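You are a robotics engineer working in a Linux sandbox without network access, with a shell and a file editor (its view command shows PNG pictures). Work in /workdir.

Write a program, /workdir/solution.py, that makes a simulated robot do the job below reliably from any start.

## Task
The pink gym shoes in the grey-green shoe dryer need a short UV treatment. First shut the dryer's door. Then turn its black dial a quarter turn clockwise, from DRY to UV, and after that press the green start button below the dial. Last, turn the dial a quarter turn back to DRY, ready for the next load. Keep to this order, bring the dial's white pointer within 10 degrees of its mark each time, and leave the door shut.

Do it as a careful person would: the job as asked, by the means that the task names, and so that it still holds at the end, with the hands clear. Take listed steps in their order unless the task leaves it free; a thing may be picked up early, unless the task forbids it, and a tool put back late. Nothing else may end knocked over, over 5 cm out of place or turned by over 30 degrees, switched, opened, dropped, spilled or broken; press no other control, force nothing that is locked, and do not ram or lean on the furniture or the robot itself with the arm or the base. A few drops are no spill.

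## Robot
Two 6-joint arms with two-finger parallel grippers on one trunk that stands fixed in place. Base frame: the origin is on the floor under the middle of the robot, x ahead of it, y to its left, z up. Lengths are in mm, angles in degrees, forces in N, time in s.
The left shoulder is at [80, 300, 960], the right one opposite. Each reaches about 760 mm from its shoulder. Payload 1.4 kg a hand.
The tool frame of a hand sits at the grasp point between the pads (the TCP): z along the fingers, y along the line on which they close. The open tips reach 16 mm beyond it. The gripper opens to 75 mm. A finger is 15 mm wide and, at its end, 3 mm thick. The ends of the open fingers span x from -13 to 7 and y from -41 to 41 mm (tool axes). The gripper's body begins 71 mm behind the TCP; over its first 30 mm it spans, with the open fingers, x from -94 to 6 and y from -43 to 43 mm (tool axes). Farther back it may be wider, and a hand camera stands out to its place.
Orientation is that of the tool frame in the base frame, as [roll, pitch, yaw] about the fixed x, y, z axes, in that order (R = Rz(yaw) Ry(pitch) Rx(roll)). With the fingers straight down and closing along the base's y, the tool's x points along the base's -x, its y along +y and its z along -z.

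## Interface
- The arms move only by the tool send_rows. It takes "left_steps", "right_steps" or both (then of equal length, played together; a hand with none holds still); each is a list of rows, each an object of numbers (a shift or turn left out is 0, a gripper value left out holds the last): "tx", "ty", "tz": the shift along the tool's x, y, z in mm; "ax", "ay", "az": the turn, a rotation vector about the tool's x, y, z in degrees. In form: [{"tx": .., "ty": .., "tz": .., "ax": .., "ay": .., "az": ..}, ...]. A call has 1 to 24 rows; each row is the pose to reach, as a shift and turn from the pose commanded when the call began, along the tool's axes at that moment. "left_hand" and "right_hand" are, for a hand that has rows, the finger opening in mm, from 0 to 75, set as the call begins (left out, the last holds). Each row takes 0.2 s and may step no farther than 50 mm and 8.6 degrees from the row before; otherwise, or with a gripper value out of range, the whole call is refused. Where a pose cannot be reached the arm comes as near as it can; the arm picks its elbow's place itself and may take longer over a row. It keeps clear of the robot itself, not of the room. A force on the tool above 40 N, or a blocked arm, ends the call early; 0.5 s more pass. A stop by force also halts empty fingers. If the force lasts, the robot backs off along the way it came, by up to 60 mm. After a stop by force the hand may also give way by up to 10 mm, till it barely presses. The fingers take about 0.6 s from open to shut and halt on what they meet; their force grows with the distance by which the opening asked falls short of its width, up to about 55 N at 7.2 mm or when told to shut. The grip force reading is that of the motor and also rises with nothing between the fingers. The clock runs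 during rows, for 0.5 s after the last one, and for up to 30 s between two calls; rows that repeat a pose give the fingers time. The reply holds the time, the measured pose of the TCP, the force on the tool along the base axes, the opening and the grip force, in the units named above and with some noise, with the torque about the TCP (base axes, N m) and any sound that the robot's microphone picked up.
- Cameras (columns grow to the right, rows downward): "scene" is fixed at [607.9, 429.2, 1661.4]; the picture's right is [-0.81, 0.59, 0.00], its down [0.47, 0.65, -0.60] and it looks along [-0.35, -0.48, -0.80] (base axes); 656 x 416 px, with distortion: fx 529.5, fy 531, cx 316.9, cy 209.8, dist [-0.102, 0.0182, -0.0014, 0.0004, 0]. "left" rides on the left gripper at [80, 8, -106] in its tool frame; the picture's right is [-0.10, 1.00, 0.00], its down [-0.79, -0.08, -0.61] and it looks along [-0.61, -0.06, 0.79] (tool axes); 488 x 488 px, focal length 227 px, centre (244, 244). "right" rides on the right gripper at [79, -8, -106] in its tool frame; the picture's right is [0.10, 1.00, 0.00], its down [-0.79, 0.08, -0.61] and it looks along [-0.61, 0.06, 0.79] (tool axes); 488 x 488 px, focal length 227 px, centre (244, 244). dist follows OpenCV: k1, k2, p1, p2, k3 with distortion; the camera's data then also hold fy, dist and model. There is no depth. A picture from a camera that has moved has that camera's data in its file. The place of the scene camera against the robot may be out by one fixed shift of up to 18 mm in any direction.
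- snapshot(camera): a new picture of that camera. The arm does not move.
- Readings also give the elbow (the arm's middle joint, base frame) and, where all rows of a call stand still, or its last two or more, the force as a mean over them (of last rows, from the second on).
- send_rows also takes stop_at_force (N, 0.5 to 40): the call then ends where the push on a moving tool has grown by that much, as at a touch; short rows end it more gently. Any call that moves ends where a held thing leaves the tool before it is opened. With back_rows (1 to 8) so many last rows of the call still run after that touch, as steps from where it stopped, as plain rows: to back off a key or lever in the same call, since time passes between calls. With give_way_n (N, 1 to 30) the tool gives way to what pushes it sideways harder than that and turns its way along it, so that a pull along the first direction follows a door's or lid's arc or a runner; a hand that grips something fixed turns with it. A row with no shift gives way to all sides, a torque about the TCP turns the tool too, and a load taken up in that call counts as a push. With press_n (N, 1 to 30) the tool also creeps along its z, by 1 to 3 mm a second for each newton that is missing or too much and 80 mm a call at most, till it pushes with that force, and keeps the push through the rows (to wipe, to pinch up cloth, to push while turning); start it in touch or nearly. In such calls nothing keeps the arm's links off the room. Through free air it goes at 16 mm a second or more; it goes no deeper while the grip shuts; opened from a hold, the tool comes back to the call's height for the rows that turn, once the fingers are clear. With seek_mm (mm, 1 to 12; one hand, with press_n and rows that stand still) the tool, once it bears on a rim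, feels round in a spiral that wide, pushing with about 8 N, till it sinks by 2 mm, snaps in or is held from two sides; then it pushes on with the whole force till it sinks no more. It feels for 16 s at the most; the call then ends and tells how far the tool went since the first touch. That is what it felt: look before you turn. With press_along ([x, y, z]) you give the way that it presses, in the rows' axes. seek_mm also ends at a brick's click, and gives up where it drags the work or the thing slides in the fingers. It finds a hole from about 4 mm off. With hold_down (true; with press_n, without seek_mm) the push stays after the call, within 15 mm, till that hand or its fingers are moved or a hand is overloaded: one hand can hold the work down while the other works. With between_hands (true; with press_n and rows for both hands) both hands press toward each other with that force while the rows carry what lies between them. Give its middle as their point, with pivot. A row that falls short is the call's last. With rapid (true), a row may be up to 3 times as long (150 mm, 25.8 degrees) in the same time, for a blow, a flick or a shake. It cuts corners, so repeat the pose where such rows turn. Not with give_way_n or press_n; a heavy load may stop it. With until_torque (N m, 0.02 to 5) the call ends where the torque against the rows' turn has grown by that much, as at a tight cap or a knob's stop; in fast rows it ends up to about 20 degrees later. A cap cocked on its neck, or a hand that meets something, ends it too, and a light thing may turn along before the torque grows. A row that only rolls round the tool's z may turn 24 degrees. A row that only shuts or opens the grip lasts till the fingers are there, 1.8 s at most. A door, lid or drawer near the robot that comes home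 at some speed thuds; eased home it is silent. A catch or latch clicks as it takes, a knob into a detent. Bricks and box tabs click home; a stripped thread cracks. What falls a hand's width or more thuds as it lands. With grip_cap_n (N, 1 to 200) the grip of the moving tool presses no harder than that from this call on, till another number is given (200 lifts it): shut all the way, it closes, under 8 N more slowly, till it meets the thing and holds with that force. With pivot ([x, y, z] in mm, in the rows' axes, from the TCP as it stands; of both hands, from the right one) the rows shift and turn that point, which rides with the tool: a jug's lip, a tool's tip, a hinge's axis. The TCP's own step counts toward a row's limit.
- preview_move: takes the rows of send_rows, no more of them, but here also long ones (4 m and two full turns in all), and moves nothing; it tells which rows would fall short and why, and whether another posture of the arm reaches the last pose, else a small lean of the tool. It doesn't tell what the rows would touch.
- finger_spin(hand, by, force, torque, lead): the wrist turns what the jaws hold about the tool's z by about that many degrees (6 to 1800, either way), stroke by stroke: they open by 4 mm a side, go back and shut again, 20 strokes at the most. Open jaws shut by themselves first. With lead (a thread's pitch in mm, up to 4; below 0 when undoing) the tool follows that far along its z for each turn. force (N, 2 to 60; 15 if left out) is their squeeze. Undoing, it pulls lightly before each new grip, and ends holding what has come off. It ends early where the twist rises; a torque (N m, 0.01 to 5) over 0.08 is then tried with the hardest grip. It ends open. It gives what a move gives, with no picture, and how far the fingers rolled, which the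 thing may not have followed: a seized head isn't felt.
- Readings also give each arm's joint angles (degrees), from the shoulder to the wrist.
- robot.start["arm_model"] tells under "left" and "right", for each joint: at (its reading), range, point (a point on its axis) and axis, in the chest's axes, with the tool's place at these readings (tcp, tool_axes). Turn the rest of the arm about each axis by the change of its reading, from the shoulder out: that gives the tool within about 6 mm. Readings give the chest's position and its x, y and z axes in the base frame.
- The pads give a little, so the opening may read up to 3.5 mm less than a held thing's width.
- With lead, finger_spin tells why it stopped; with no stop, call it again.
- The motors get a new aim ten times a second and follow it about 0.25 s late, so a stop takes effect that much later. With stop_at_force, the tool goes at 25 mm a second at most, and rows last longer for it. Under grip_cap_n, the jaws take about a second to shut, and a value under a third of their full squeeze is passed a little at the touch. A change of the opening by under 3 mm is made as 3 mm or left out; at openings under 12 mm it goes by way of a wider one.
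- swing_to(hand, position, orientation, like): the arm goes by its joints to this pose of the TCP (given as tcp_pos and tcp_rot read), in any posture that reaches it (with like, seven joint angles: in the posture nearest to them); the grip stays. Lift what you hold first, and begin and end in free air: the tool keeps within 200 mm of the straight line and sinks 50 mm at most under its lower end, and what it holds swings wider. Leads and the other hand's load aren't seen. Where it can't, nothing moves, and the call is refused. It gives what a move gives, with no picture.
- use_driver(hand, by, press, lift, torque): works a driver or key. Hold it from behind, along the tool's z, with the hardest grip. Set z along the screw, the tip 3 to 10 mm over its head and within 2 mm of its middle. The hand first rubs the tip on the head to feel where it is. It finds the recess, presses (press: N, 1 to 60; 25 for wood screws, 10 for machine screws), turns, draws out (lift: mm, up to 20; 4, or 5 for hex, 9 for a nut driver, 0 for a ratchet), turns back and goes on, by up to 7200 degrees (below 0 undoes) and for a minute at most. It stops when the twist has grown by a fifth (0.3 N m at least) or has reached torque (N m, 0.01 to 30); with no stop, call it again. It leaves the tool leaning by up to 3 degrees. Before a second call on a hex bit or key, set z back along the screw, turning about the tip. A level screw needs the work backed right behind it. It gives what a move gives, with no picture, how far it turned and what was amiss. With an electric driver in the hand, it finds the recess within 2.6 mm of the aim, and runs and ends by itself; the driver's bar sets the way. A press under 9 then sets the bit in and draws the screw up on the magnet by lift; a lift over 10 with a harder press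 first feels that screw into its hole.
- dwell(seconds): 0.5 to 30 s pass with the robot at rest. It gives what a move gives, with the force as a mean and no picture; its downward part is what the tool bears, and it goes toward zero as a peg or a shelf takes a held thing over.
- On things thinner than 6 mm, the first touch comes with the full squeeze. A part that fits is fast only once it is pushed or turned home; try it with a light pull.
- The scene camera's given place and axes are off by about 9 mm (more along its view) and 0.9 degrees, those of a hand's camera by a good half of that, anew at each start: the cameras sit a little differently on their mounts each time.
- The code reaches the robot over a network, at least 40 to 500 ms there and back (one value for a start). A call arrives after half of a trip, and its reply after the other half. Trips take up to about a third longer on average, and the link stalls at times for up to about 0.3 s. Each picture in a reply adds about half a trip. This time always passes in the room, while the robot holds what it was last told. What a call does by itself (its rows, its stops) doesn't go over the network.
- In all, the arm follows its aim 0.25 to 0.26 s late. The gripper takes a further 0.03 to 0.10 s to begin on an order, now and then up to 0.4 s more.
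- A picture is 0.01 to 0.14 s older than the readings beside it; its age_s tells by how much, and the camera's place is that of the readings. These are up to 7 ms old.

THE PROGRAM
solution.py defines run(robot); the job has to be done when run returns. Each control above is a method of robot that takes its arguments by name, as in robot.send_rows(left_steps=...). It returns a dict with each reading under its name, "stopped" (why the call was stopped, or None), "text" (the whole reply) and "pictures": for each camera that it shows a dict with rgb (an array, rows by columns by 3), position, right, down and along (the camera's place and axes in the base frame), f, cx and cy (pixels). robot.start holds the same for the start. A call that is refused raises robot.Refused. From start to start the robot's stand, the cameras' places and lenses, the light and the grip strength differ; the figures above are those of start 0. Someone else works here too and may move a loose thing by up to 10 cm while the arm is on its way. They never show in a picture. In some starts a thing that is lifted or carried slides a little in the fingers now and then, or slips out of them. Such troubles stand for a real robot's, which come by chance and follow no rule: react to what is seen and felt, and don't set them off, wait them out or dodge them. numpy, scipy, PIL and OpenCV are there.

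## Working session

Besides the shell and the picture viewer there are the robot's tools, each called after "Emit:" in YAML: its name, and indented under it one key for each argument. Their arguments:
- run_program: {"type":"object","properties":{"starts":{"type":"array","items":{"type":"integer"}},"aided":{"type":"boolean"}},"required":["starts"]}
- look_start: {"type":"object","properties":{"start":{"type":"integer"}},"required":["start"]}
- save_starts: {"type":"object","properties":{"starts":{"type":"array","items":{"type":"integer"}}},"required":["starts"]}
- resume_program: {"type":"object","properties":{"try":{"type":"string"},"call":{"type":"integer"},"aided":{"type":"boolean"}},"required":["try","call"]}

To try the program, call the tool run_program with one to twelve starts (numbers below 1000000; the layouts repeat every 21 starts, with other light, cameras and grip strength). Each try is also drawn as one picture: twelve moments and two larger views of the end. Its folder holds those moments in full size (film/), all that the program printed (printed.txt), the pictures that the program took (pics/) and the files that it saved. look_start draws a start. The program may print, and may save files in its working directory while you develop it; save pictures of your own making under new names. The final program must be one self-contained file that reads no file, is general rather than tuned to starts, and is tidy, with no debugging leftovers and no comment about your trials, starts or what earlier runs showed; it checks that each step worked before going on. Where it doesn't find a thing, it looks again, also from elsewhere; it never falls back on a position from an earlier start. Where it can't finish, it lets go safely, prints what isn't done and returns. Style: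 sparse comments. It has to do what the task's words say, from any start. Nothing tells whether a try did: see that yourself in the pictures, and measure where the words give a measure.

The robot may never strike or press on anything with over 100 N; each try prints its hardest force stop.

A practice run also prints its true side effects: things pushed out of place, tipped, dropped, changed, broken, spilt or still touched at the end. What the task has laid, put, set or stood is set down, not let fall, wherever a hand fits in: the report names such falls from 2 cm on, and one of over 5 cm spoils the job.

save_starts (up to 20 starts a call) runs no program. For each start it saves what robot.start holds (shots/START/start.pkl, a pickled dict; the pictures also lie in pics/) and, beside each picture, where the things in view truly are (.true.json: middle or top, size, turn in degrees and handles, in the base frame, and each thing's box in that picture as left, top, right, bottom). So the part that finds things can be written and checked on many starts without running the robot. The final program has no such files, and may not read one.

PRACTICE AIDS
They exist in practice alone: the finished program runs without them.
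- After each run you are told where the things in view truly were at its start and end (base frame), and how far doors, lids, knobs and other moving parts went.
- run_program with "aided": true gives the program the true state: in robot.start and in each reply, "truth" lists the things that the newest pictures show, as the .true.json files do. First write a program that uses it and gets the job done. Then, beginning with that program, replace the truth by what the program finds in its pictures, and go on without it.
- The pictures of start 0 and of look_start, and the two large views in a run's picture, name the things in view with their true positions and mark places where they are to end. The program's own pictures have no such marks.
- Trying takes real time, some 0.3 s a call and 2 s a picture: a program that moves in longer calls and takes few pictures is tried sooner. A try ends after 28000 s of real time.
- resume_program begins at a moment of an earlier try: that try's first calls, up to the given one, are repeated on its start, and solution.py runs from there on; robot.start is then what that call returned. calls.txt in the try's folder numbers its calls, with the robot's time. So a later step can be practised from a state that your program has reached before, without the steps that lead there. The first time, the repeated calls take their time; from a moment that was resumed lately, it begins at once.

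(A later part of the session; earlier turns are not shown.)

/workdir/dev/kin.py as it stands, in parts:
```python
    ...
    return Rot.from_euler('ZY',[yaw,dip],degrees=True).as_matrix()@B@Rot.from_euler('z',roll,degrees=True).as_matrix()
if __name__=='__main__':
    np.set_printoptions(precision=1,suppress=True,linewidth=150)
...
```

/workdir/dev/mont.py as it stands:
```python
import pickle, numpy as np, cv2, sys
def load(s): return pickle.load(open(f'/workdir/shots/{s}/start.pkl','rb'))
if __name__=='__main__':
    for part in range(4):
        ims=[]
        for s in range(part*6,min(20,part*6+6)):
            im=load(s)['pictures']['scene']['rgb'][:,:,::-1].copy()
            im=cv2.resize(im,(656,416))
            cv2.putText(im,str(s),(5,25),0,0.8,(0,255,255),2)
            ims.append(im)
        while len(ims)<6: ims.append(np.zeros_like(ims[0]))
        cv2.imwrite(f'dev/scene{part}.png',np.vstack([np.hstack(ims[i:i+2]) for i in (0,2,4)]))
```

View /workdir/runs/003_start0/film.png

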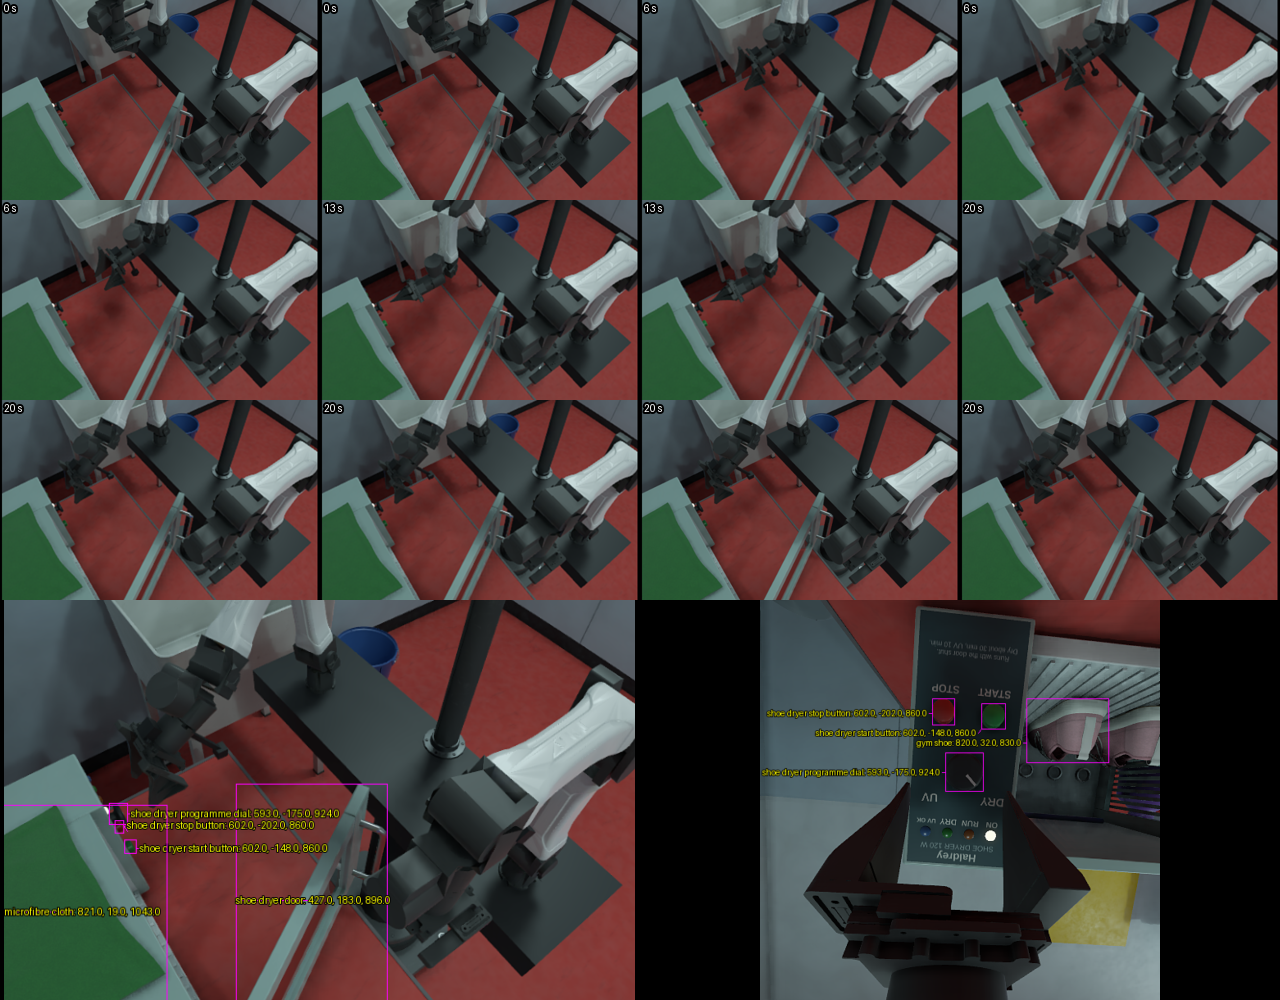

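```bash
cd /workdir; cat > dev/sheet.py <<'E'
import sys,glob,cv2,numpy as np,os
def sheet(files,out,size=488,cols=3,gamma=0.75):
    ims=[]
    for f in files:
        im=cv2.imread(f)
        if im.shape[0]==im.shape[1]: im=im[::-1,::-1].copy(); im=cv2.resize(im,(size,size),interpolation=cv2.INTER_AREA if size<488 else cv2.INTER_CUBIC)
        else:
            h=int(size*im.shape[0]/im.shape[1]); im=np.vstack([cv2.resize(im,(size,h)),np.zeros((size-h,size,3),np.uint8)])
        im=(255*(im/255.)**gamma).astype(np.uint8)
        cv2.putText(im,os.path.basename(f)[:-4],(5,18),0,0.55,(0,255,255),1)
        ims.append(im)
    while len(ims)%cols: ims.append(np.zeros_like(ims[0]))
    cv2.imwrite(out,np.vstack([np.hstack(ims[i:i+cols]) for i in range(0,len(ims),cols)]))
if __name__=='__main__':
    size=int(sys.argv[1]); cols=int(sys.argv[2])
    sheet(sys.argv[3:],'/workdir/dev/sheet.png',size,cols)
E
python3 dev/sheet.py 488 3 $(ls runs/003_start0/pics/*right.png | tail -9)
```

```text
(no output)
```

View /workdir/dev/sheet.png

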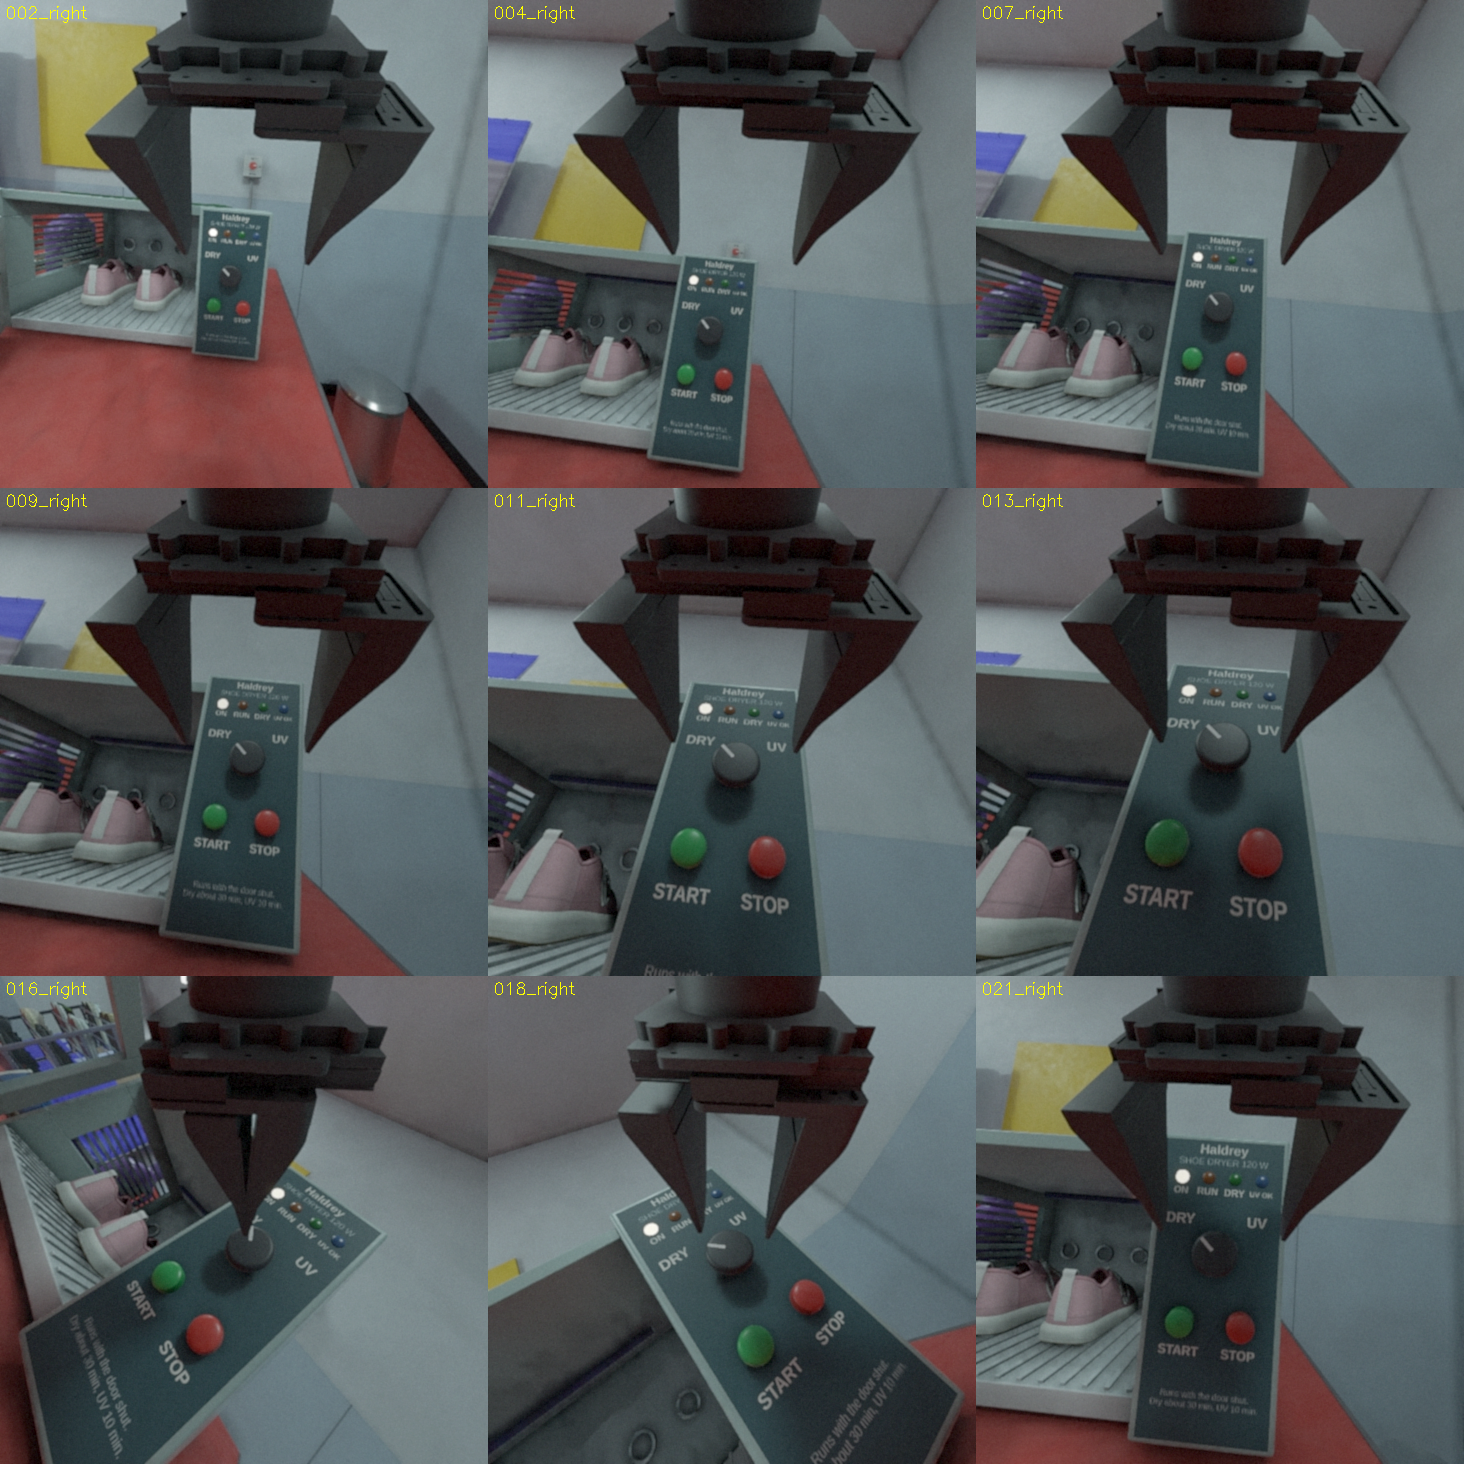

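```bash
cd /workdir; cat > dev/z.py <<'E'
import cv2,numpy as np
a=cv2.imread('runs/003_start0/pics/013_right.png')[::-1,::-1]
b=cv2.imread('runs/003_start0/pics/021_right.png')[::-1,::-1]
g=lambda im:(255*(im/255.)**0.6).astype(np.uint8)
A=cv2.resize(g(a[160:480,140:340]),None,fx=3.2,fy=3.2,interpolation=cv2.INTER_CUBIC)
B=cv2.resize(g(b[160:480,140:340]),None,fx=3.2,fy=3.2,interpolation=cv2.INTER_CUBIC)
cv2.imwrite('dev/z.png',np.hstack([A,B]))
E
python3 dev/z.py; cat > dev/mount.py <<'E'
from mont import *
from scipy.spatial.transform import Rotation as Rot
np.set_printoptions(precision=2,suppress=True,linewidth=150)
for s in range(12):
    d=load(s)
    for h in ('right','left'):
        p=d['pictures'][h]; R=Rot.from_euler('xyz',d[h+'_tcp_rot'],degrees=True).as_matrix()
        print(s,h,R.T@(p['position']-d[h+'_tcp_pos']),R.T@p['along'],R.T@p['right'])
E
python3 dev/mount.py
```

```text
0 right [  79.63   -7.22 -105.69] [-0.61  0.06  0.79] [0.1 1.  0. ]
0 left [  79.93    8.11 -106.89] [-0.61 -0.06  0.79] [-0.1  1.   0. ]
1 right [  77.39   -8.22 -101.29] [-0.61  0.06  0.79] [ 0.1  1.  -0. ]
1 left [  79.49    7.55 -107.23] [-0.61 -0.06  0.79] [-0.1  1.   0. ]
2 right [  79.48   -7.23 -105.62] [-0.61  0.06  0.79] [0.1 1.  0. ]
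2 left [  79.88    8.16 -106.66] [-0.61 -0.06  0.79] [-0.1  1.  -0. ]
3 right [  79.39   -8.62 -104.91] [-0.61  0.06  0.79] [0.1 1.  0. ]
3 left [  78.9     7.66 -107.36] [-0.61 -0.06  0.79] [-0.1  1.   0. ]
4 right [  78.82   -7.98 -105.5 ] [-0.61  0.06  0.79] [ 0.1  1.  -0. ]
4 left [  78.83    7.85 -107.22] [-0.61 -0.06  0.79] [-0.1  1.  -0. ]
5 right [  80.18   -7.67 -105.25] [-0.61  0.06  0.79] [ 0.1  1.  -0. ]
5 left [  79.6     7.13 -107.13] [-0.61 -0.06  0.79] [-0.1  1.  -0. ]
6 right [  79.95   -8.04 -105.85] [-0.61  0.06  0.79] [ 0.1  1.  -0. ]
6 left [  79.61    7.06 -107.2 ] [-0.61 -0.06  0.79] [-0.1  1.  -0. ]
7 right [  79.45   -8.56 -105.52] [-0.61  0.06  0.79] [ 0.1  1.  -0. ]
7 left [  78.89    7.65 -107.22] [-0.61 -0.06  0.79] [-0.1  1.  -0. ]
8 right [  79.1    -7.19 -105.78] [-0.61  0.06  0.79] [0.1 1.  0. ]
8 left [  79.91    8.79 -107.28] [-0.61 -0.06  0.79] [-0.1  1.   0. ]
9 right [  79.77   -8.   -105.56] [-0.61  0.06  0.79] [0.1 1.  0. ]
9 left [  79.2     7.56 -106.77] [-0.61 -0.06  0.79] [-0.1  1.  -0. ]
10 right [  79.8    -7.49 -105.38] [-0.61  0.06  0.79] [ 0.1  1.  -0. ]
10 left [  80.07    7.67 -106.88] [-0.61 -0.06  0.79] [-0.1  1.  -0. ]
11 right [  78.52   -7.05 -103.75] [-0.61  0.06  0.79] [0.1 1.  0. ]
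11 left [  80.27    7.65 -107.07] [-0.61 -0.06  0.79] [-0.1  1.   0. ]
```

View /workdir/dev/z.png

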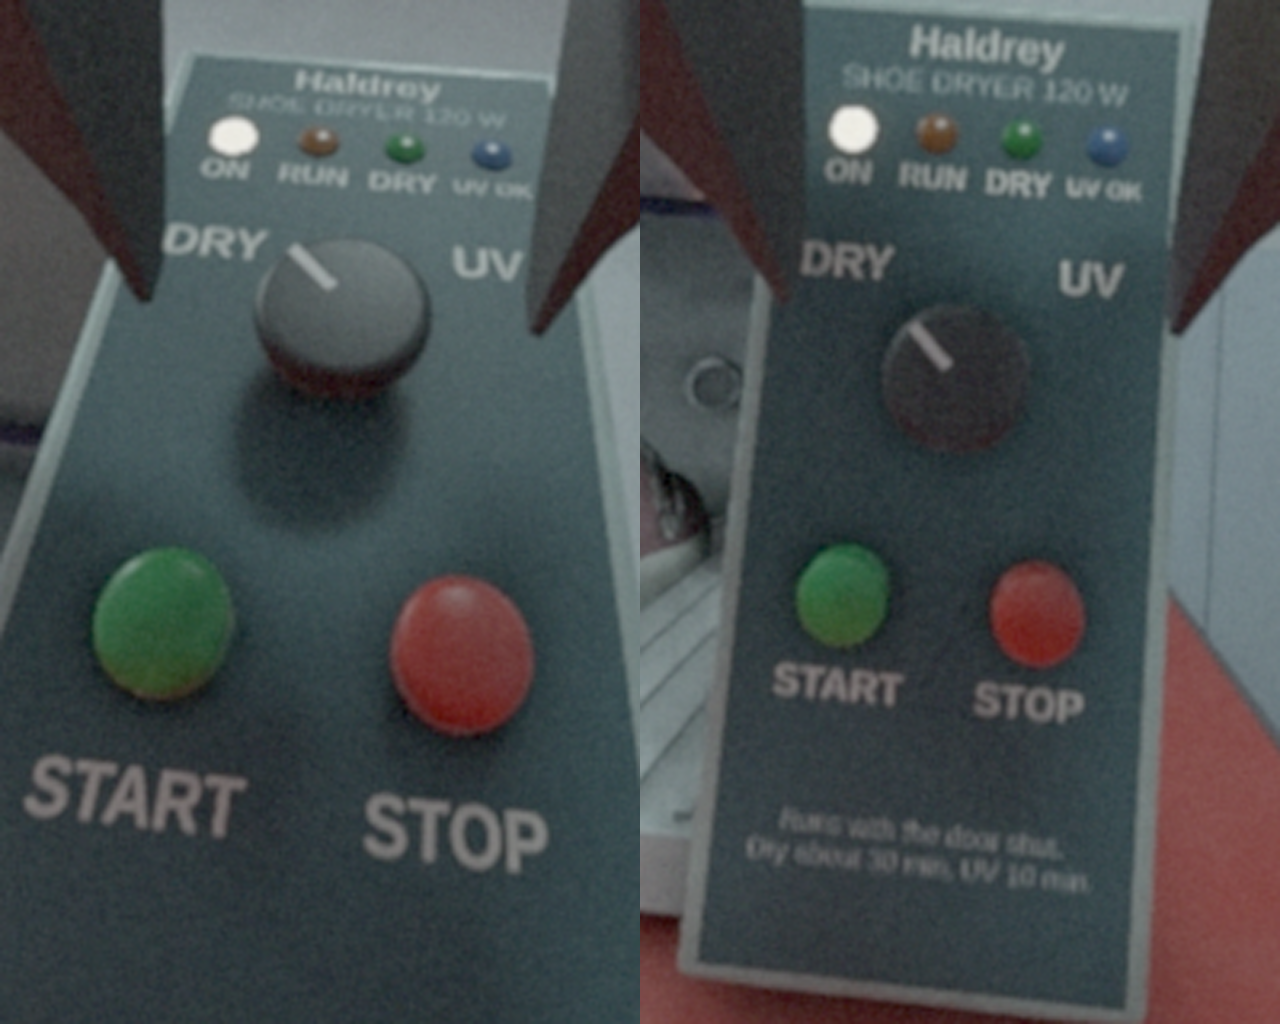

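```bash
cd /workdir; cat > dev/ba.py <<'E'
import pickle,numpy as np,cv2
from scipy.spatial.transform import Rotation as Rot
from scipy.optimize import least_squares
from scipy import ndimage as ndi
np.set_printoptions(precision=2,suppress=True,linewidth=170)
log=pickle.load(open('runs/003_start0/log.pkl','rb'))
pics=[s['pictures']['right'] for s in log]
O=np.array([607,-175,924.])
def blobs(score,thr,amin=6):
    m=(score>thr).astype(np.uint8)
    n,lab,st,c=cv2.connectedComponentsWithStats(m)
    return [(c[i],st[i,4],st[i,2],st[i,3]) for i in range(1,n) if amin<st[i,4]<4000 and st[i,4]>0.55*st[i,2]*st[i,3] and .4<st[i,2]/st[i,3]<2.5]
def proj(P,R,t,f=227.1):
    q=(P-t)@R
    return q[...,:2]/q[...,2:]*f+243.5
obs=[]
for p in pics:
    im=cv2.GaussianBlur(p['rgb'].astype(np.float32),(0,0),1)
    r,g,b=im.transpose(2,0,1); s=r+g+b+30
    R=np.array([p['right'],p['down'],p['along']]).T; t=p['position']-O
    pr=proj(np.array([[-5,27,-64],[-5,-27,-64],[-2,35,70.]]),R,t)
    o=[]
    for k,B in enumerate([blobs((g-np.maximum(r,b))/s,0.06),blobs((r-np.maximum(g,b))/s,0.1),blobs(im.min(2),170)]):
        B.sort(key=lambda x:np.linalg.norm(x[0]-pr[k]))
        o.append(B[0][0]); print(k,pr[k],B[0],len(B))
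    obs.append(o)
pickle.dump(obs,open('dev/obs.pkl','wb'))
E
python3 dev/ba.py
```

```text
0 [267.29 173.18] (array([273.56, 182.28]), np.int32(203), np.int32(16), np.int32(16)) 2
1 [238.11 170.41] (array([244.5 , 178.83]), np.int32(181), np.int32(14), np.int32(16)) 7
2 [267.48 245.55] (array([274.2 , 254.89]), np.int32(44), np.int32(8), np.int32(7)) 2
0 [283.68  99.47] (array([289.4 , 113.15]), np.int32(362), np.int32(20), np.int32(23)) 2
1 [245.81  94.92] (array([251.95, 108.13]), np.int32(335), np.int32(19), np.int32(23)) 9
2 [275.88 195.42] (array([281.65, 207.35]), np.int32(48), np.int32(8), np.int32(8)) 1
0 [265.9  113.78] (array([271.48, 128.75]), np.int32(440), np.int32(22), np.int32(25)) 2
1 [221.64 109.35] (array([227.55, 123.5 ]), np.int32(417), np.int32(22), np.int32(24)) 15
2 [259.81 218.38] (array([265.5, 230.5]), np.int32(52), np.int32(8), np.int32(8)) 1
0 [271.24 142.19] (array([272.61, 158.8 ]), np.int32(575), np.int32(26), np.int32(28)) 2
1 [218.47 136.28] (array([220.47, 152.08]), np.int32(556), np.int32(26), np.int32(27)) 10
2 [261.7  258.78] (array([264.59, 271.73]), np.int32(56), np.int32(8), np.int32(8)) 1
0 [289.47 101.12] (array([287.09, 128.06]), np.int32(1197), np.int32(37), np.int32(42)) 2
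1 [208.96  91.68] (array([208.82, 117.58]), np.int32(1270), np.int32(37), np.int32(43)) 8
2 [268.09 251.22] (array([269.89, 266.94]), np.int32(83), np.int32(11), np.int32(9)) 1
0 [301.12 103.4 ] (array([296.92, 133.91]), np.int32(1595), np.int32(45), np.int32(46)) 2
1 [205.24  92.64] (array([203.48, 122.13]), np.int32(1777), np.int32(44), np.int32(51)) 6
2 [273.07 268.42] (array([274.4 , 284.94]), np.int32(94), np.int32(12), np.int32(9)) 1
0 [328.58 165.75] (array([319.1 , 186.73]), np.int32(906), np.int32(35), np.int32(34)) 3
1 [291.99 103.9 ] (array([282.94, 128.71]), np.int32(1241), np.int32(39), np.int32(41)) 15
2 [213.13 252.87] (array([209.5, 270. ]), np.int32(86), np.int32(12), np.int32(9)) 2
0 [211.32  95.24] (array([220.09, 117.34]), np.int32(1306), np.int32(39), np.int32(42)) 1
1 [159.48 147.82] (array([168.23, 165.79]), np.int32(964), np.int32(35), np.int32(35)) 6
2 [315.04 220.07] (array([324.43, 234.01]), np.int32(128), np.int32(14), np.int32(11)) 1
0 [280.16 123.01] (array([284.18, 141.46]), np.int32(819), np.int32(30), np.int32(34)) 2
1 [218.35 117.02] (array([223.78, 135.2 ]), np.int32(813), np.int32(30), np.int32(34)) 8
2 [274.81 271.64] (array([280.68, 287.34]), np.int32(118), np.int32(12), np.int32(12)) 1
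```

```bash
cd /workdir; cat > dev/ba2.py <<'E'
import pickle,numpy as np,cv2
from scipy.spatial.transform import Rotation as Rot
from scipy.optimize import least_squares
from scipy import ndimage as ndi
np.set_printoptions(precision=2,suppress=True,linewidth=170)
log=pickle.load(open('runs/003_start0/log.pkl','rb'))
pics=[s['pictures']['right'] for s in log]
obs=np.array(pickle.load(open('dev/obs.pkl','rb')))
O=np.array([607,-175,924.])
def proj(P,R,t,f=227.1):
    q=(P-t)@R
    return q[...,:2]/q[...,2:]*f+243.5
R0=[Rot.from_matrix(np.array([p['right'],p['down'],p['along']]).T).as_matrix() for p in pics]; t0=[p['position']-O for p in pics]
# manual corners of the dark plate in the upright sheet: TL,TR,BR,BL
man={0:[(201,209),(269,211),(257,357),(195,352)],1:[(684-488,258),(755-488,261),(741-488,468),(652-488,456)],2:[(1188-976,234),(1265-976,238),(1259-976,473),(1150-976,461)],
3:[(211,678-488),(301,684-488),(295,946-488),(165,930-488)],8:[None,(1285-976,1145-976),(1270-976,1451-976),(1134-976,1437-976)],4:[(692-488,685-488),(795-488,691-488),None,None],
6:[None,(381,1236-976),None,(24,1331-976)],7:[(616-488,1214-976),None,(957-488,1394-976),None]}
def unpack(x):
    return x[:9],[(Rot.from_rotvec(x[9+6*i:12+6*i]).as_matrix()@R0[i],t0[i]+x[12+6*i:15+6*i]) for i in range(len(pics))]
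def corners(m): return np.array([[0,m[3],m[5]],[0,-m[3],m[5]],[0,-m[3],m[6]],[0,m[3],m[6]]])
edges={}
def res(x):
    m,cams=unpack(x); out=[]
    pts=np.array([[m[4],27,-64],[m[4],-27,-64],m[:3]]); C=corners(m); f=227.1+m[7]
    for i,(R,t) in enumerate(cams):
        out.append((proj(pts,R,t,f)-obs[i]).ravel()*3)
        if i in edges:
            k,uv=edges[i]; c=proj(C,R,t,f); a=c[k]; b=c[(k+1)%4]; d=(b-a)/np.linalg.norm(b-a,axis=1)[:,None]
            out.append(d[:,0]*(uv-a)[:,1]-d[:,1]*(uv-a)[:,0])
        elif i in man:
            for k,c in enumerate(man[i]):
                if c: out.append(proj(C[k],R,t,f)-(487-np.array(c)))
        out.append(x[9+6*i:12+6*i]*1); out.append(x[12+6*i:15+6*i]*.01)
    out.append([m[7]*FW,m[8]])
    return np.concatenate(out)
FW=10
x=np.r_[-2,35,70,54,-5.5,110,-168,0,0,np.zeros(6*len(pics))]
x=least_squares(res,x,loss='soft_l1').x; print(x[:9])
for it,w in enumerate((4,3,2,2)):
    m,cams=unpack(x); C=corners(m)
    for i,(R,t) in enumerate(cams):
        g=cv2.GaussianBlur(pics[i]['rgb'].astype(np.float32).mean(2),(0,0),.7); K=[];U=[]
        for k in range(4):
            n=25 if k%2 else 12
            s=np.linspace(.06,.94,n)[:,None]; P=C[k]*(1-s)+C[(k+1)%4]*s
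            if (((P-t)@R)[:,2]<20).any(): continue
            uv=proj(P,R,t); d=uv[-1]-uv[0]; d/=np.linalg.norm(d); nn=np.array([d[1],-d[0]])
            if nn@(uv[0]-proj(np.zeros(3),R,t))<0: nn=-nn
            o=np.arange(-w-1,w+1.01,.25)
            for p in uv:
                if p.min()<8 or p.max()>480 or p[1]>(300 if abs(p[0]-240)<45 else 235): continue
                pr=np.mean([ndi.map_coordinates(g,(p+d*e+o[:,None]*nn).T[::-1],order=1) for e in (-2,-1,0,1,2)],0)
                gr=pr[8:]-pr[:-8]; j=gr.argmax()
                if 0<j<len(gr)-1 and gr[j]>6: K.append(k);U.append(p+o[4+j]*nn)
        edges[i]=(np.array(K),np.array(U))
    r=least_squares(res,x,loss='soft_l1',f_scale=.5); x=r.x; print(x[:9],np.sqrt(np.mean(r.fun**2)),np.median(abs(r.fun)))
m,cams=unpack(x)
for i in range(len(pics)): print(i,'rot err',np.degrees(x[9+6*i:12+6*i]),'pos err',x[12+6*i:15+6*i])
pickle.dump(cams,open('dev/cams.pkl','wb'))
FW=0.001; r=least_squares(res,x,loss='soft_l1',f_scale=.5); print('free f',r.x[:9],np.sqrt(np.mean(r.fun**2)))
ims=[]
for i in (3,4,5,8):
    R,t=cams[i]; Y,Z=np.meshgrid(np.arange(70,-70,-.4),np.arange(125,-185,-.4))
    uv=proj(np.stack([0*Y,Y,Z],-1),R,t).astype(np.float32)
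    im=cv2.remap(pics[i]['rgb'][:,:,::-1],uv[...,0],uv[...,1],cv2.INTER_CUBIC)
    im=(255*(im/255.)**.6).astype(np.uint8)
    for y in range(-60,61,20): cv2.line(im,(int((70-y)/.4),0),(int((70-y)/.4),8),(0,255,255)); 
    for z in range(-180,121,20): cv2.line(im,(0,int((125-z)/.4)),(8,int((125-z)/.4)),(0,255,255)); cv2.putText(im,str(z),(8,int((125-z)/.4)+4),0,.35,(0,255,255))
    ims.append(im)
cv2.imwrite('dev/z.png',np.hstack(ims))
E
python3 dev/ba2.py
```

```text
[  -1.86   38.47   71.01   59.88   -7.92  109.85 -165.95   -0.      0.  ]
[  -0.95   38.59   70.52   58.2    -5.65  109.1  -164.57   -0.      0.  ] 0.2950540506321394 0.11403623811112595
[  -1.09   38.44   70.25   58.12   -5.96  108.79 -164.58   -0.     -0.  ] 0.3372822873945319 0.05937031099468104
[  -1.04   38.42   70.23   58.11   -5.97  108.72 -164.57   -0.      0.  ] 0.34606458481207664 0.04849822245694213
[  -1.03   38.44   70.32   58.15   -6.01  108.88 -164.63   -0.      0.  ] 0.34374887764412765 0.04763945396116043
0 rot err [-1.23  0.67 -0.78] pos err [-2.35 -3.67 -8.95]
1 rot err [-0.84  0.84 -0.89] pos err [  2.89  -3.15 -10.71]
2 rot err [-0.74  0.9  -0.93] pos err [  4.15  -2.75 -10.37]
3 rot err [-0.53  1.17 -1.03] pos err [ 1.84  1.46 -9.82]
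4 rot err [-0.12  1.23 -0.84] pos err [  4.43   2.02 -10.73]
5 rot err [-0.06  1.44 -0.39] pos err [  4.49   1.28 -10.1 ]
6 rot err [-0.26  1.28 -1.1 ] pos err [ 4.31 -3.81 -9.36]
7 rot err [ 0.    1.58 -0.64] pos err [ 5.76  5.01 -8.1 ]
8 rot err [-0.64  1.14 -1.26] pos err [ -0.92   0.29 -10.06]
free f [  -0.94   38.48   70.29   58.17   -6.07  108.8  -164.69   -1.67   -0.  ] 0.3443126295574031
```

View /workdir/dev/z.png

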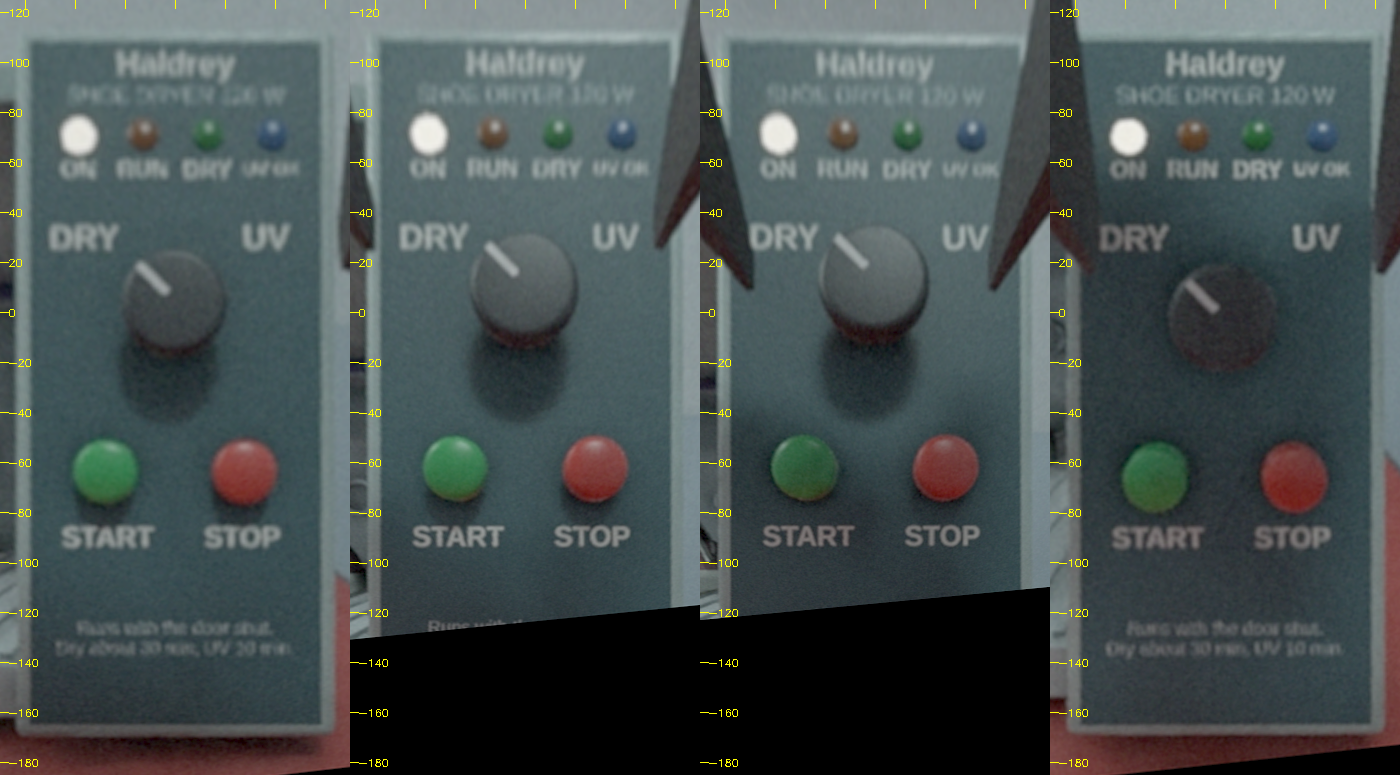

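```bash
cd /workdir; cat > dev/z.py <<'E'
import cv2,numpy as np
from mont import load
g=lambda im:(255*(im/255.)**0.6).astype(np.uint8)
ims=[cv2.imread('runs/003_start0/pics/004_right.png')[::-1,::-1],load(7)['pictures']['right']['rgb'][::-1,::-1,::-1],load(2)['pictures']['left']['rgb'][::-1,::-1,::-1],cv2.imread('runs/003_start0/pics/016_right.png')[::-1,::-1]]
out=[cv2.resize(g(a[150:290,130:360]),None,fx=3.4,fy=3.4,interpolation=cv2.INTER_CUBIC) for a in ims]
cv2.imwrite('dev/z.png',np.vstack([np.hstack(out[:2]),np.hstack(out[2:])]))
E
python3 dev/z.py
```

```text
(no output)
```

View /workdir/dev/z.png

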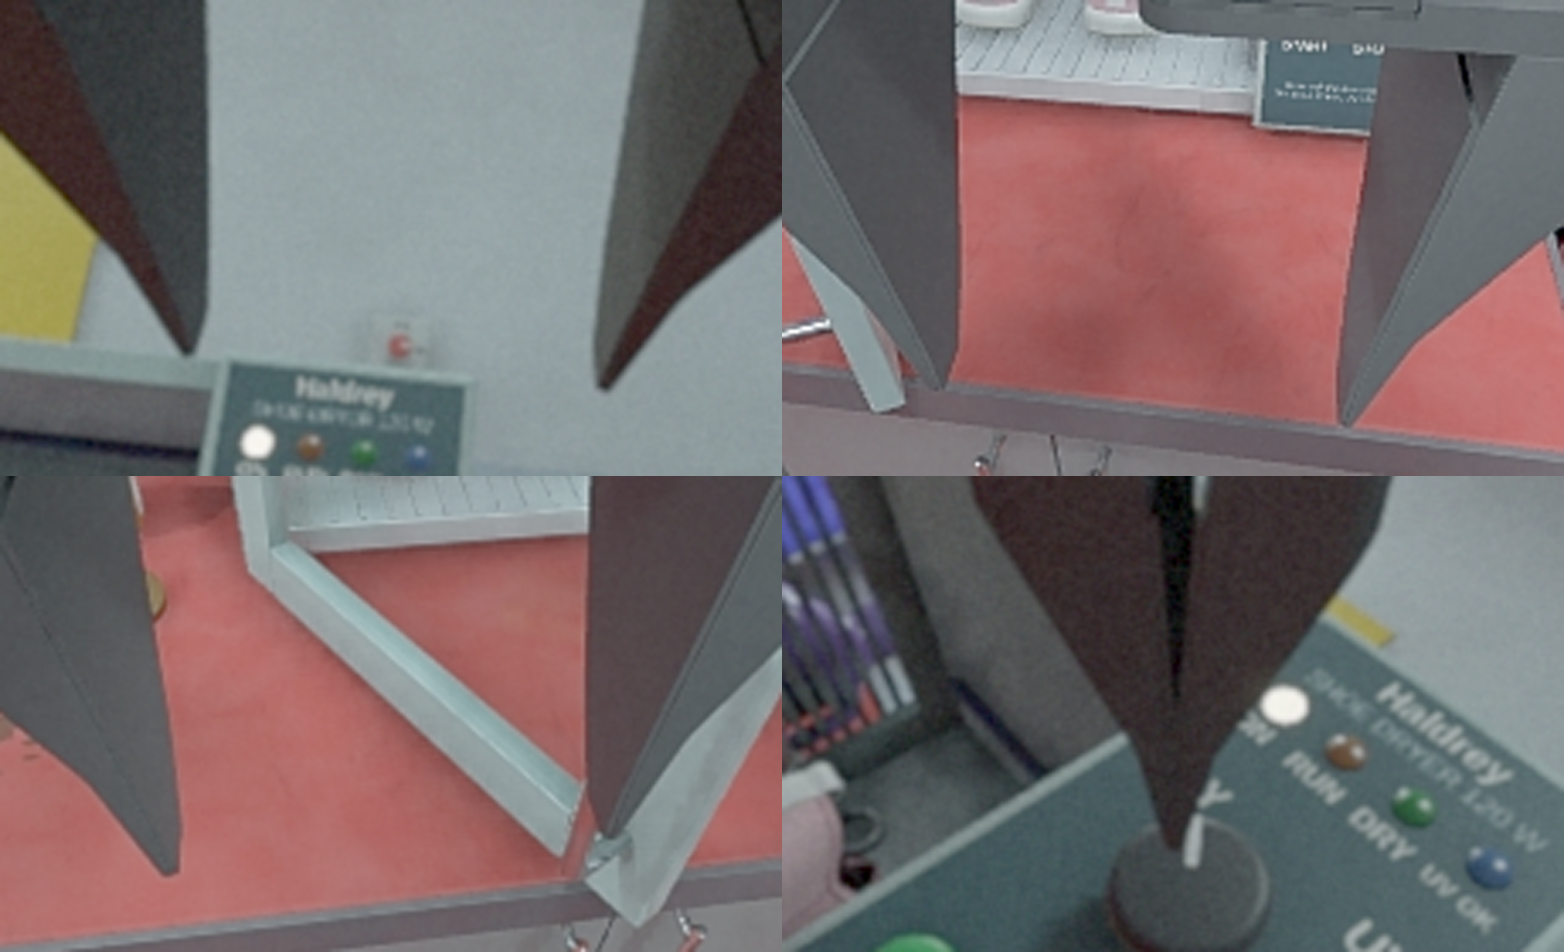

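```bash
cd /workdir; cat > dev/fing.py <<'E'
import pickle,numpy as np,cv2
from scipy.spatial.transform import Rotation as Rot
from scipy.optimize import least_squares
from scipy import ndimage as ndi
from mont import load
np.set_printoptions(precision=2,suppress=True,linewidth=170)
def mount(d,h):
    p=d['pictures'][h]; R=Rot.from_euler('xyz',d[h+'_tcp_rot'],degrees=True).as_matrix()
    return Rot.from_matrix(R.T@np.array([p['right'],p['down'],p['along']]).T).as_matrix(), R.T@(p['position']-d[h+'_tcp_pos'])
D=[load(s) for s in range(40)]
M={h:(Rot.from_matrix([mount(d,h)[0] for d in D]).mean().as_matrix(),np.median([mount(d,h)[1] for d in D],0)) for h in ('left','right')}
print(M)
def proj(P,R,t,f=227.1):
    q=(P-t)@R
    return q[...,:2]/q[...,2:]*f+243.5
up=lambda x,y: np.array([487-(130+(x+.5)/3.4-.5),487-(150+(y+.5)/3.4-.5)])
L=[up(*p) for p in [(207,0),(208,310),(194,353),(184,351),(122,258),(0,130)]]
Rr=[up(*p) for p in [(644,0),(595,345),(600,388),(609,389),(685,295),(780,220)]]
R,t=M['right']
# start 0 offset: take the tip corners as (7,+-37.5,16) at first
f=lambda o:np.r_[proj(np.array([5,37.5,16]),R,t+o)-L[2],proj(np.array([5,-37.5,16]),R,t+o)-Rr[2]]
r=least_squares(f,np.zeros(3)); print('offset',r.x,r.fun); o0=r.x
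def back(uv,ax,val):
    d=R@np.r_[(uv-243.5)/227.1,1]; c=t+o0
    return c+d*(val-c[ax])/d[ax]
for k in range(6):
    print(k,*( [back(L[k],1,37.5),back(Rr[k],1,-37.5)] if k<3 else [back(L[k],0,5),back(Rr[k],0,-5+10)]))
pickle.dump(M,open('dev/M.pkl','wb'))
E
python3 dev/fing.py
```

```text
{'left': (array([[-0.1 , -0.79, -0.61],
       [ 1.  , -0.08, -0.06],
       [ 0.  , -0.61,  0.79]]), array([  79.27,    7.7 , -107.12])), 'right': (array([[ 0.1 , -0.79, -0.61],
       [ 1.  ,  0.08,  0.06],
       [ 0.  , -0.61,  0.79]]), array([  79.38,   -7.94, -105.38]))}
offset [4.86 1.4  3.34] [ 0.02 -0.27 -0.02  0.26]
0 [-39.69  37.5  -28.95] [-40.88 -37.5  -32.48]
1 [-5.76 37.5  16.3 ] [ -5.26 -37.5   17.12]
2 [ 4.86 37.5  15.9 ] [  5.12 -37.5   16.1 ]
3 [ 5.   39.25 15.3 ] [  5.   -39.18  16.37]
4 [ 5.   44.09 -9.84] [  5.   -44.5  -11.01]
5 [  5.    54.26 -34.6 ] [  5.   -52.06 -27.81]
```

```bash
cd /workdir; cat > dev/fing2.py <<'E'
import pickle,numpy as np,cv2
from scipy.spatial.transform import Rotation as Rot
from scipy.optimize import least_squares
from scipy import ndimage as ndi
from mont import load
np.set_printoptions(precision=2,suppress=True,linewidth=170)
M=pickle.load(open('dev/M.pkl','rb'))
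def proj(P,R,t,f=227.1):
    q=(P-t)@R
    return q[...,:2]/q[...,2:]*f+243.5
OUT=np.array([[-40,37.5,-30],[-5.5,37.5,16.3],[5,37.5,16],[5,39.2,15.8],[5,44.3,-10.4],[5,53.5,-32]])
def samples(OUT):
    P=[];T=[]
    for sy in (1,-1):
        O=OUT*[1,sy,1]
        for k,n in enumerate((12,3,1,10,8)):
            s=(np.arange(n)+.5)[:,None]/n
            P.append(O[k]*(1-s)+O[k+1]*s); T.append(np.tile(O[k+1]-O[k],(n,1))*sy)
    T=np.vstack(T); return np.vstack(P),T/np.linalg.norm(T,axis=1)[:,None]
def fit(rgb,R,t):
    P,T=samples(OUT)
    im=cv2.GaussianBlur(np.log(rgb.astype(np.float32)+15),(0,0),1.0)
    gx=cv2.Sobel(im,-1,1,0)/8; gy=cv2.Sobel(im,-1,0,1)/8
    uv=proj(P,R,t); d=proj(P+T,R,t)-uv; d/=np.linalg.norm(d,axis=1)[:,None]; n=np.c_[d[:,1],-d[:,0]]
    g=np.arange(-12,12.1,1); off=np.stack(np.meshgrid(g,g,g),-1).reshape(-1,3)
    U=proj(P[None]-off[:,None],R,t).round().astype(int)
    G=gx[U[...,1],U[...,0]]*n[:,:1]+gy[U[...,1],U[...,0]]*n[:,1:]
    sc=np.tanh(np.linalg.norm(G,axis=-1)/.1).mean(1)
    o=off[sc.argmax()]
    for w in (2,1.5):
        uv=proj(P-o,R,t); s=np.arange(-w,w+.01,.25)
        Q=(uv[:,None]+s[None,:,None]*n[:,None]).astype(np.float32)
        G=np.linalg.norm(cv2.remap(gx,Q[...,0],Q[...,1],1)*n[:,None,:1]+cv2.remap(gy,Q[...,0],Q[...,1],1)*n[:,None,1:],axis=-1)
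        j=G.argmax(1); ok=(j>0)&(j<len(s)-1)&(G.max(1)>.03); F=uv+s[j][:,None]*n
        r=least_squares(lambda o:((proj(P-o,R,t)-F)*n).sum(1)[ok],o,loss='soft_l1',f_scale=.4); o=r.x
    return o,sc.max(),ok.mean(),np.median(abs(r.fun))
for h in ('right','left'):
    O=[]
    for s in range(40):
        o=fit(load(s)['pictures'][h]['rgb'],*M[h]); O.append(o[0])
        if s<14: print(h,s,o[0],np.array(o[1:]))
    print(h,np.mean(O,0),np.std(O,0),np.abs(O).max(0))
log=pickle.load(open('runs/003_start0/log.pkl','rb'))
for s in log: print(fit(s['pictures']['right']['rgb'],*M['right']))
E
python3 dev/fing2.py
```

```text
right 0 [5.   1.13 1.9 ] [0.97 0.99 0.47]
right 1 [ 6.74 -3.88 -8.27] [0.97 1.   0.26]
right 2 [ 0.52  7.06 -1.  ] [0.88 0.97 0.28]
right 3 [-1.88  9.74  0.91] [0.95 0.96 0.25]
right 4 [ 2.93  2.6  -1.52] [0.87 0.96 0.36]
right 5 [-7.79 -1.45 10.35] [0.91 0.97 0.49]
right 6 [2.46 0.2  2.39] [0.94 0.97 0.26]
right 7 [ 0.46 -5.23 -4.59] [0.94 0.96 0.45]
right 8 [-2.37 -1.02  0.12] [0.87 0.99 0.28]
right 9 [-2.72 -6.45 -0.53] [0.84 0.97 0.42]
right 10 [ 1.42  0.55 -0.04] [0.92 0.99 0.23]
right 11 [ 6.66  1.06 -8.27] [0.94 1.   0.19]
right 12 [ 3.12 -7.33 -5.97] [0.88 0.93 0.35]
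right 13 [-3.42 -3.72 -2.26] [0.94 0.97 0.32]
right [ 0.5   0.08 -0.81] [3.85 4.24 4.8 ] [ 8.16  9.74 10.82]
left 0 [-1.95  3.83  5.96] [0.97 1.   0.47]
left 1 [-0.86  3.33  4.46] [0.98 0.97 0.28]
left 2 [-0.71  0.49  8.83] [0.97 1.   0.27]
left 3 [-1.57  3.13  3.46] [0.97 1.   0.42]
left 4 [-3.62  1.25  2.59] [0.99 1.   0.45]
left 5 [-3.53  0.84  3.73] [0.98 1.   0.23]
left 6 [0.21 2.31 0.18] [0.98 0.97 0.4 ]
left 7 [-0.67 10.34 -4.24] [0.98 0.97 0.48]
left 8 [-9.5   0.35 11.89] [0.97 0.99 0.33]
left 9 [ 2.68 -1.57 -5.21] [0.91 1.   0.23]
left 10 [3.38 1.04 7.39] [0.99 1.   0.27]
left 11 [ 5.31 -3.69 -0.92] [0.98 0.97 0.39]
left 12 [-3.88  2.48 -1.7 ] [0.98 0.97 0.28]
left 13 [0.06 3.99 1.1 ] [0.98 1.   0.48]
left [-1.57  0.32  3.05] [3.34 3.52 4.89] [ 9.5  10.92 13.72]
(array([5.05, 1.1 , 1.95]), np.float64(0.9611804732191916), np.float64(0.9852941176470589), np.float64(0.4368883440601278))
(array([5.13, 1.09, 2.32]), np.float64(0.9996409475905217), np.float64(1.0), np.float64(0.27485338230504397))
(array([5.16, 1.12, 2.14]), np.float64(0.9966416540857492), np.float64(1.0), np.float64(0.2573877434527645))
(array([5.03, 1.09, 2.24]), np.float64(0.979135317059441), np.float64(0.9705882352941176), np.float64(0.27286481067214663))
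(array([4.92, 1.01, 2.71]), np.float64(0.9902760649999335), np.float64(0.9705882352941176), np.float64(0.26827100370358714))
(array([5.05, 1.04, 2.17]), np.float64(0.995172992426356), np.float64(0.9852941176470589), np.float64(0.2901058614727955))
(array([ -7.14, -10.88,  11.2 ]), np.float64(0.5087477073503535), np.float64(0.4264705882352941), np.float64(0.5867447869447102))
(array([  8.41, -10.27,  11.1 ]), np.float64(0.47374657339554505), np.float64(0.3382352941176471), np.float64(0.2801566428721181))
(array([4.83, 1.16, 2.88]), np.float64(0.9239454168585975), np.float64(0.9117647058823529), np.float64(0.25052710667793276))
```

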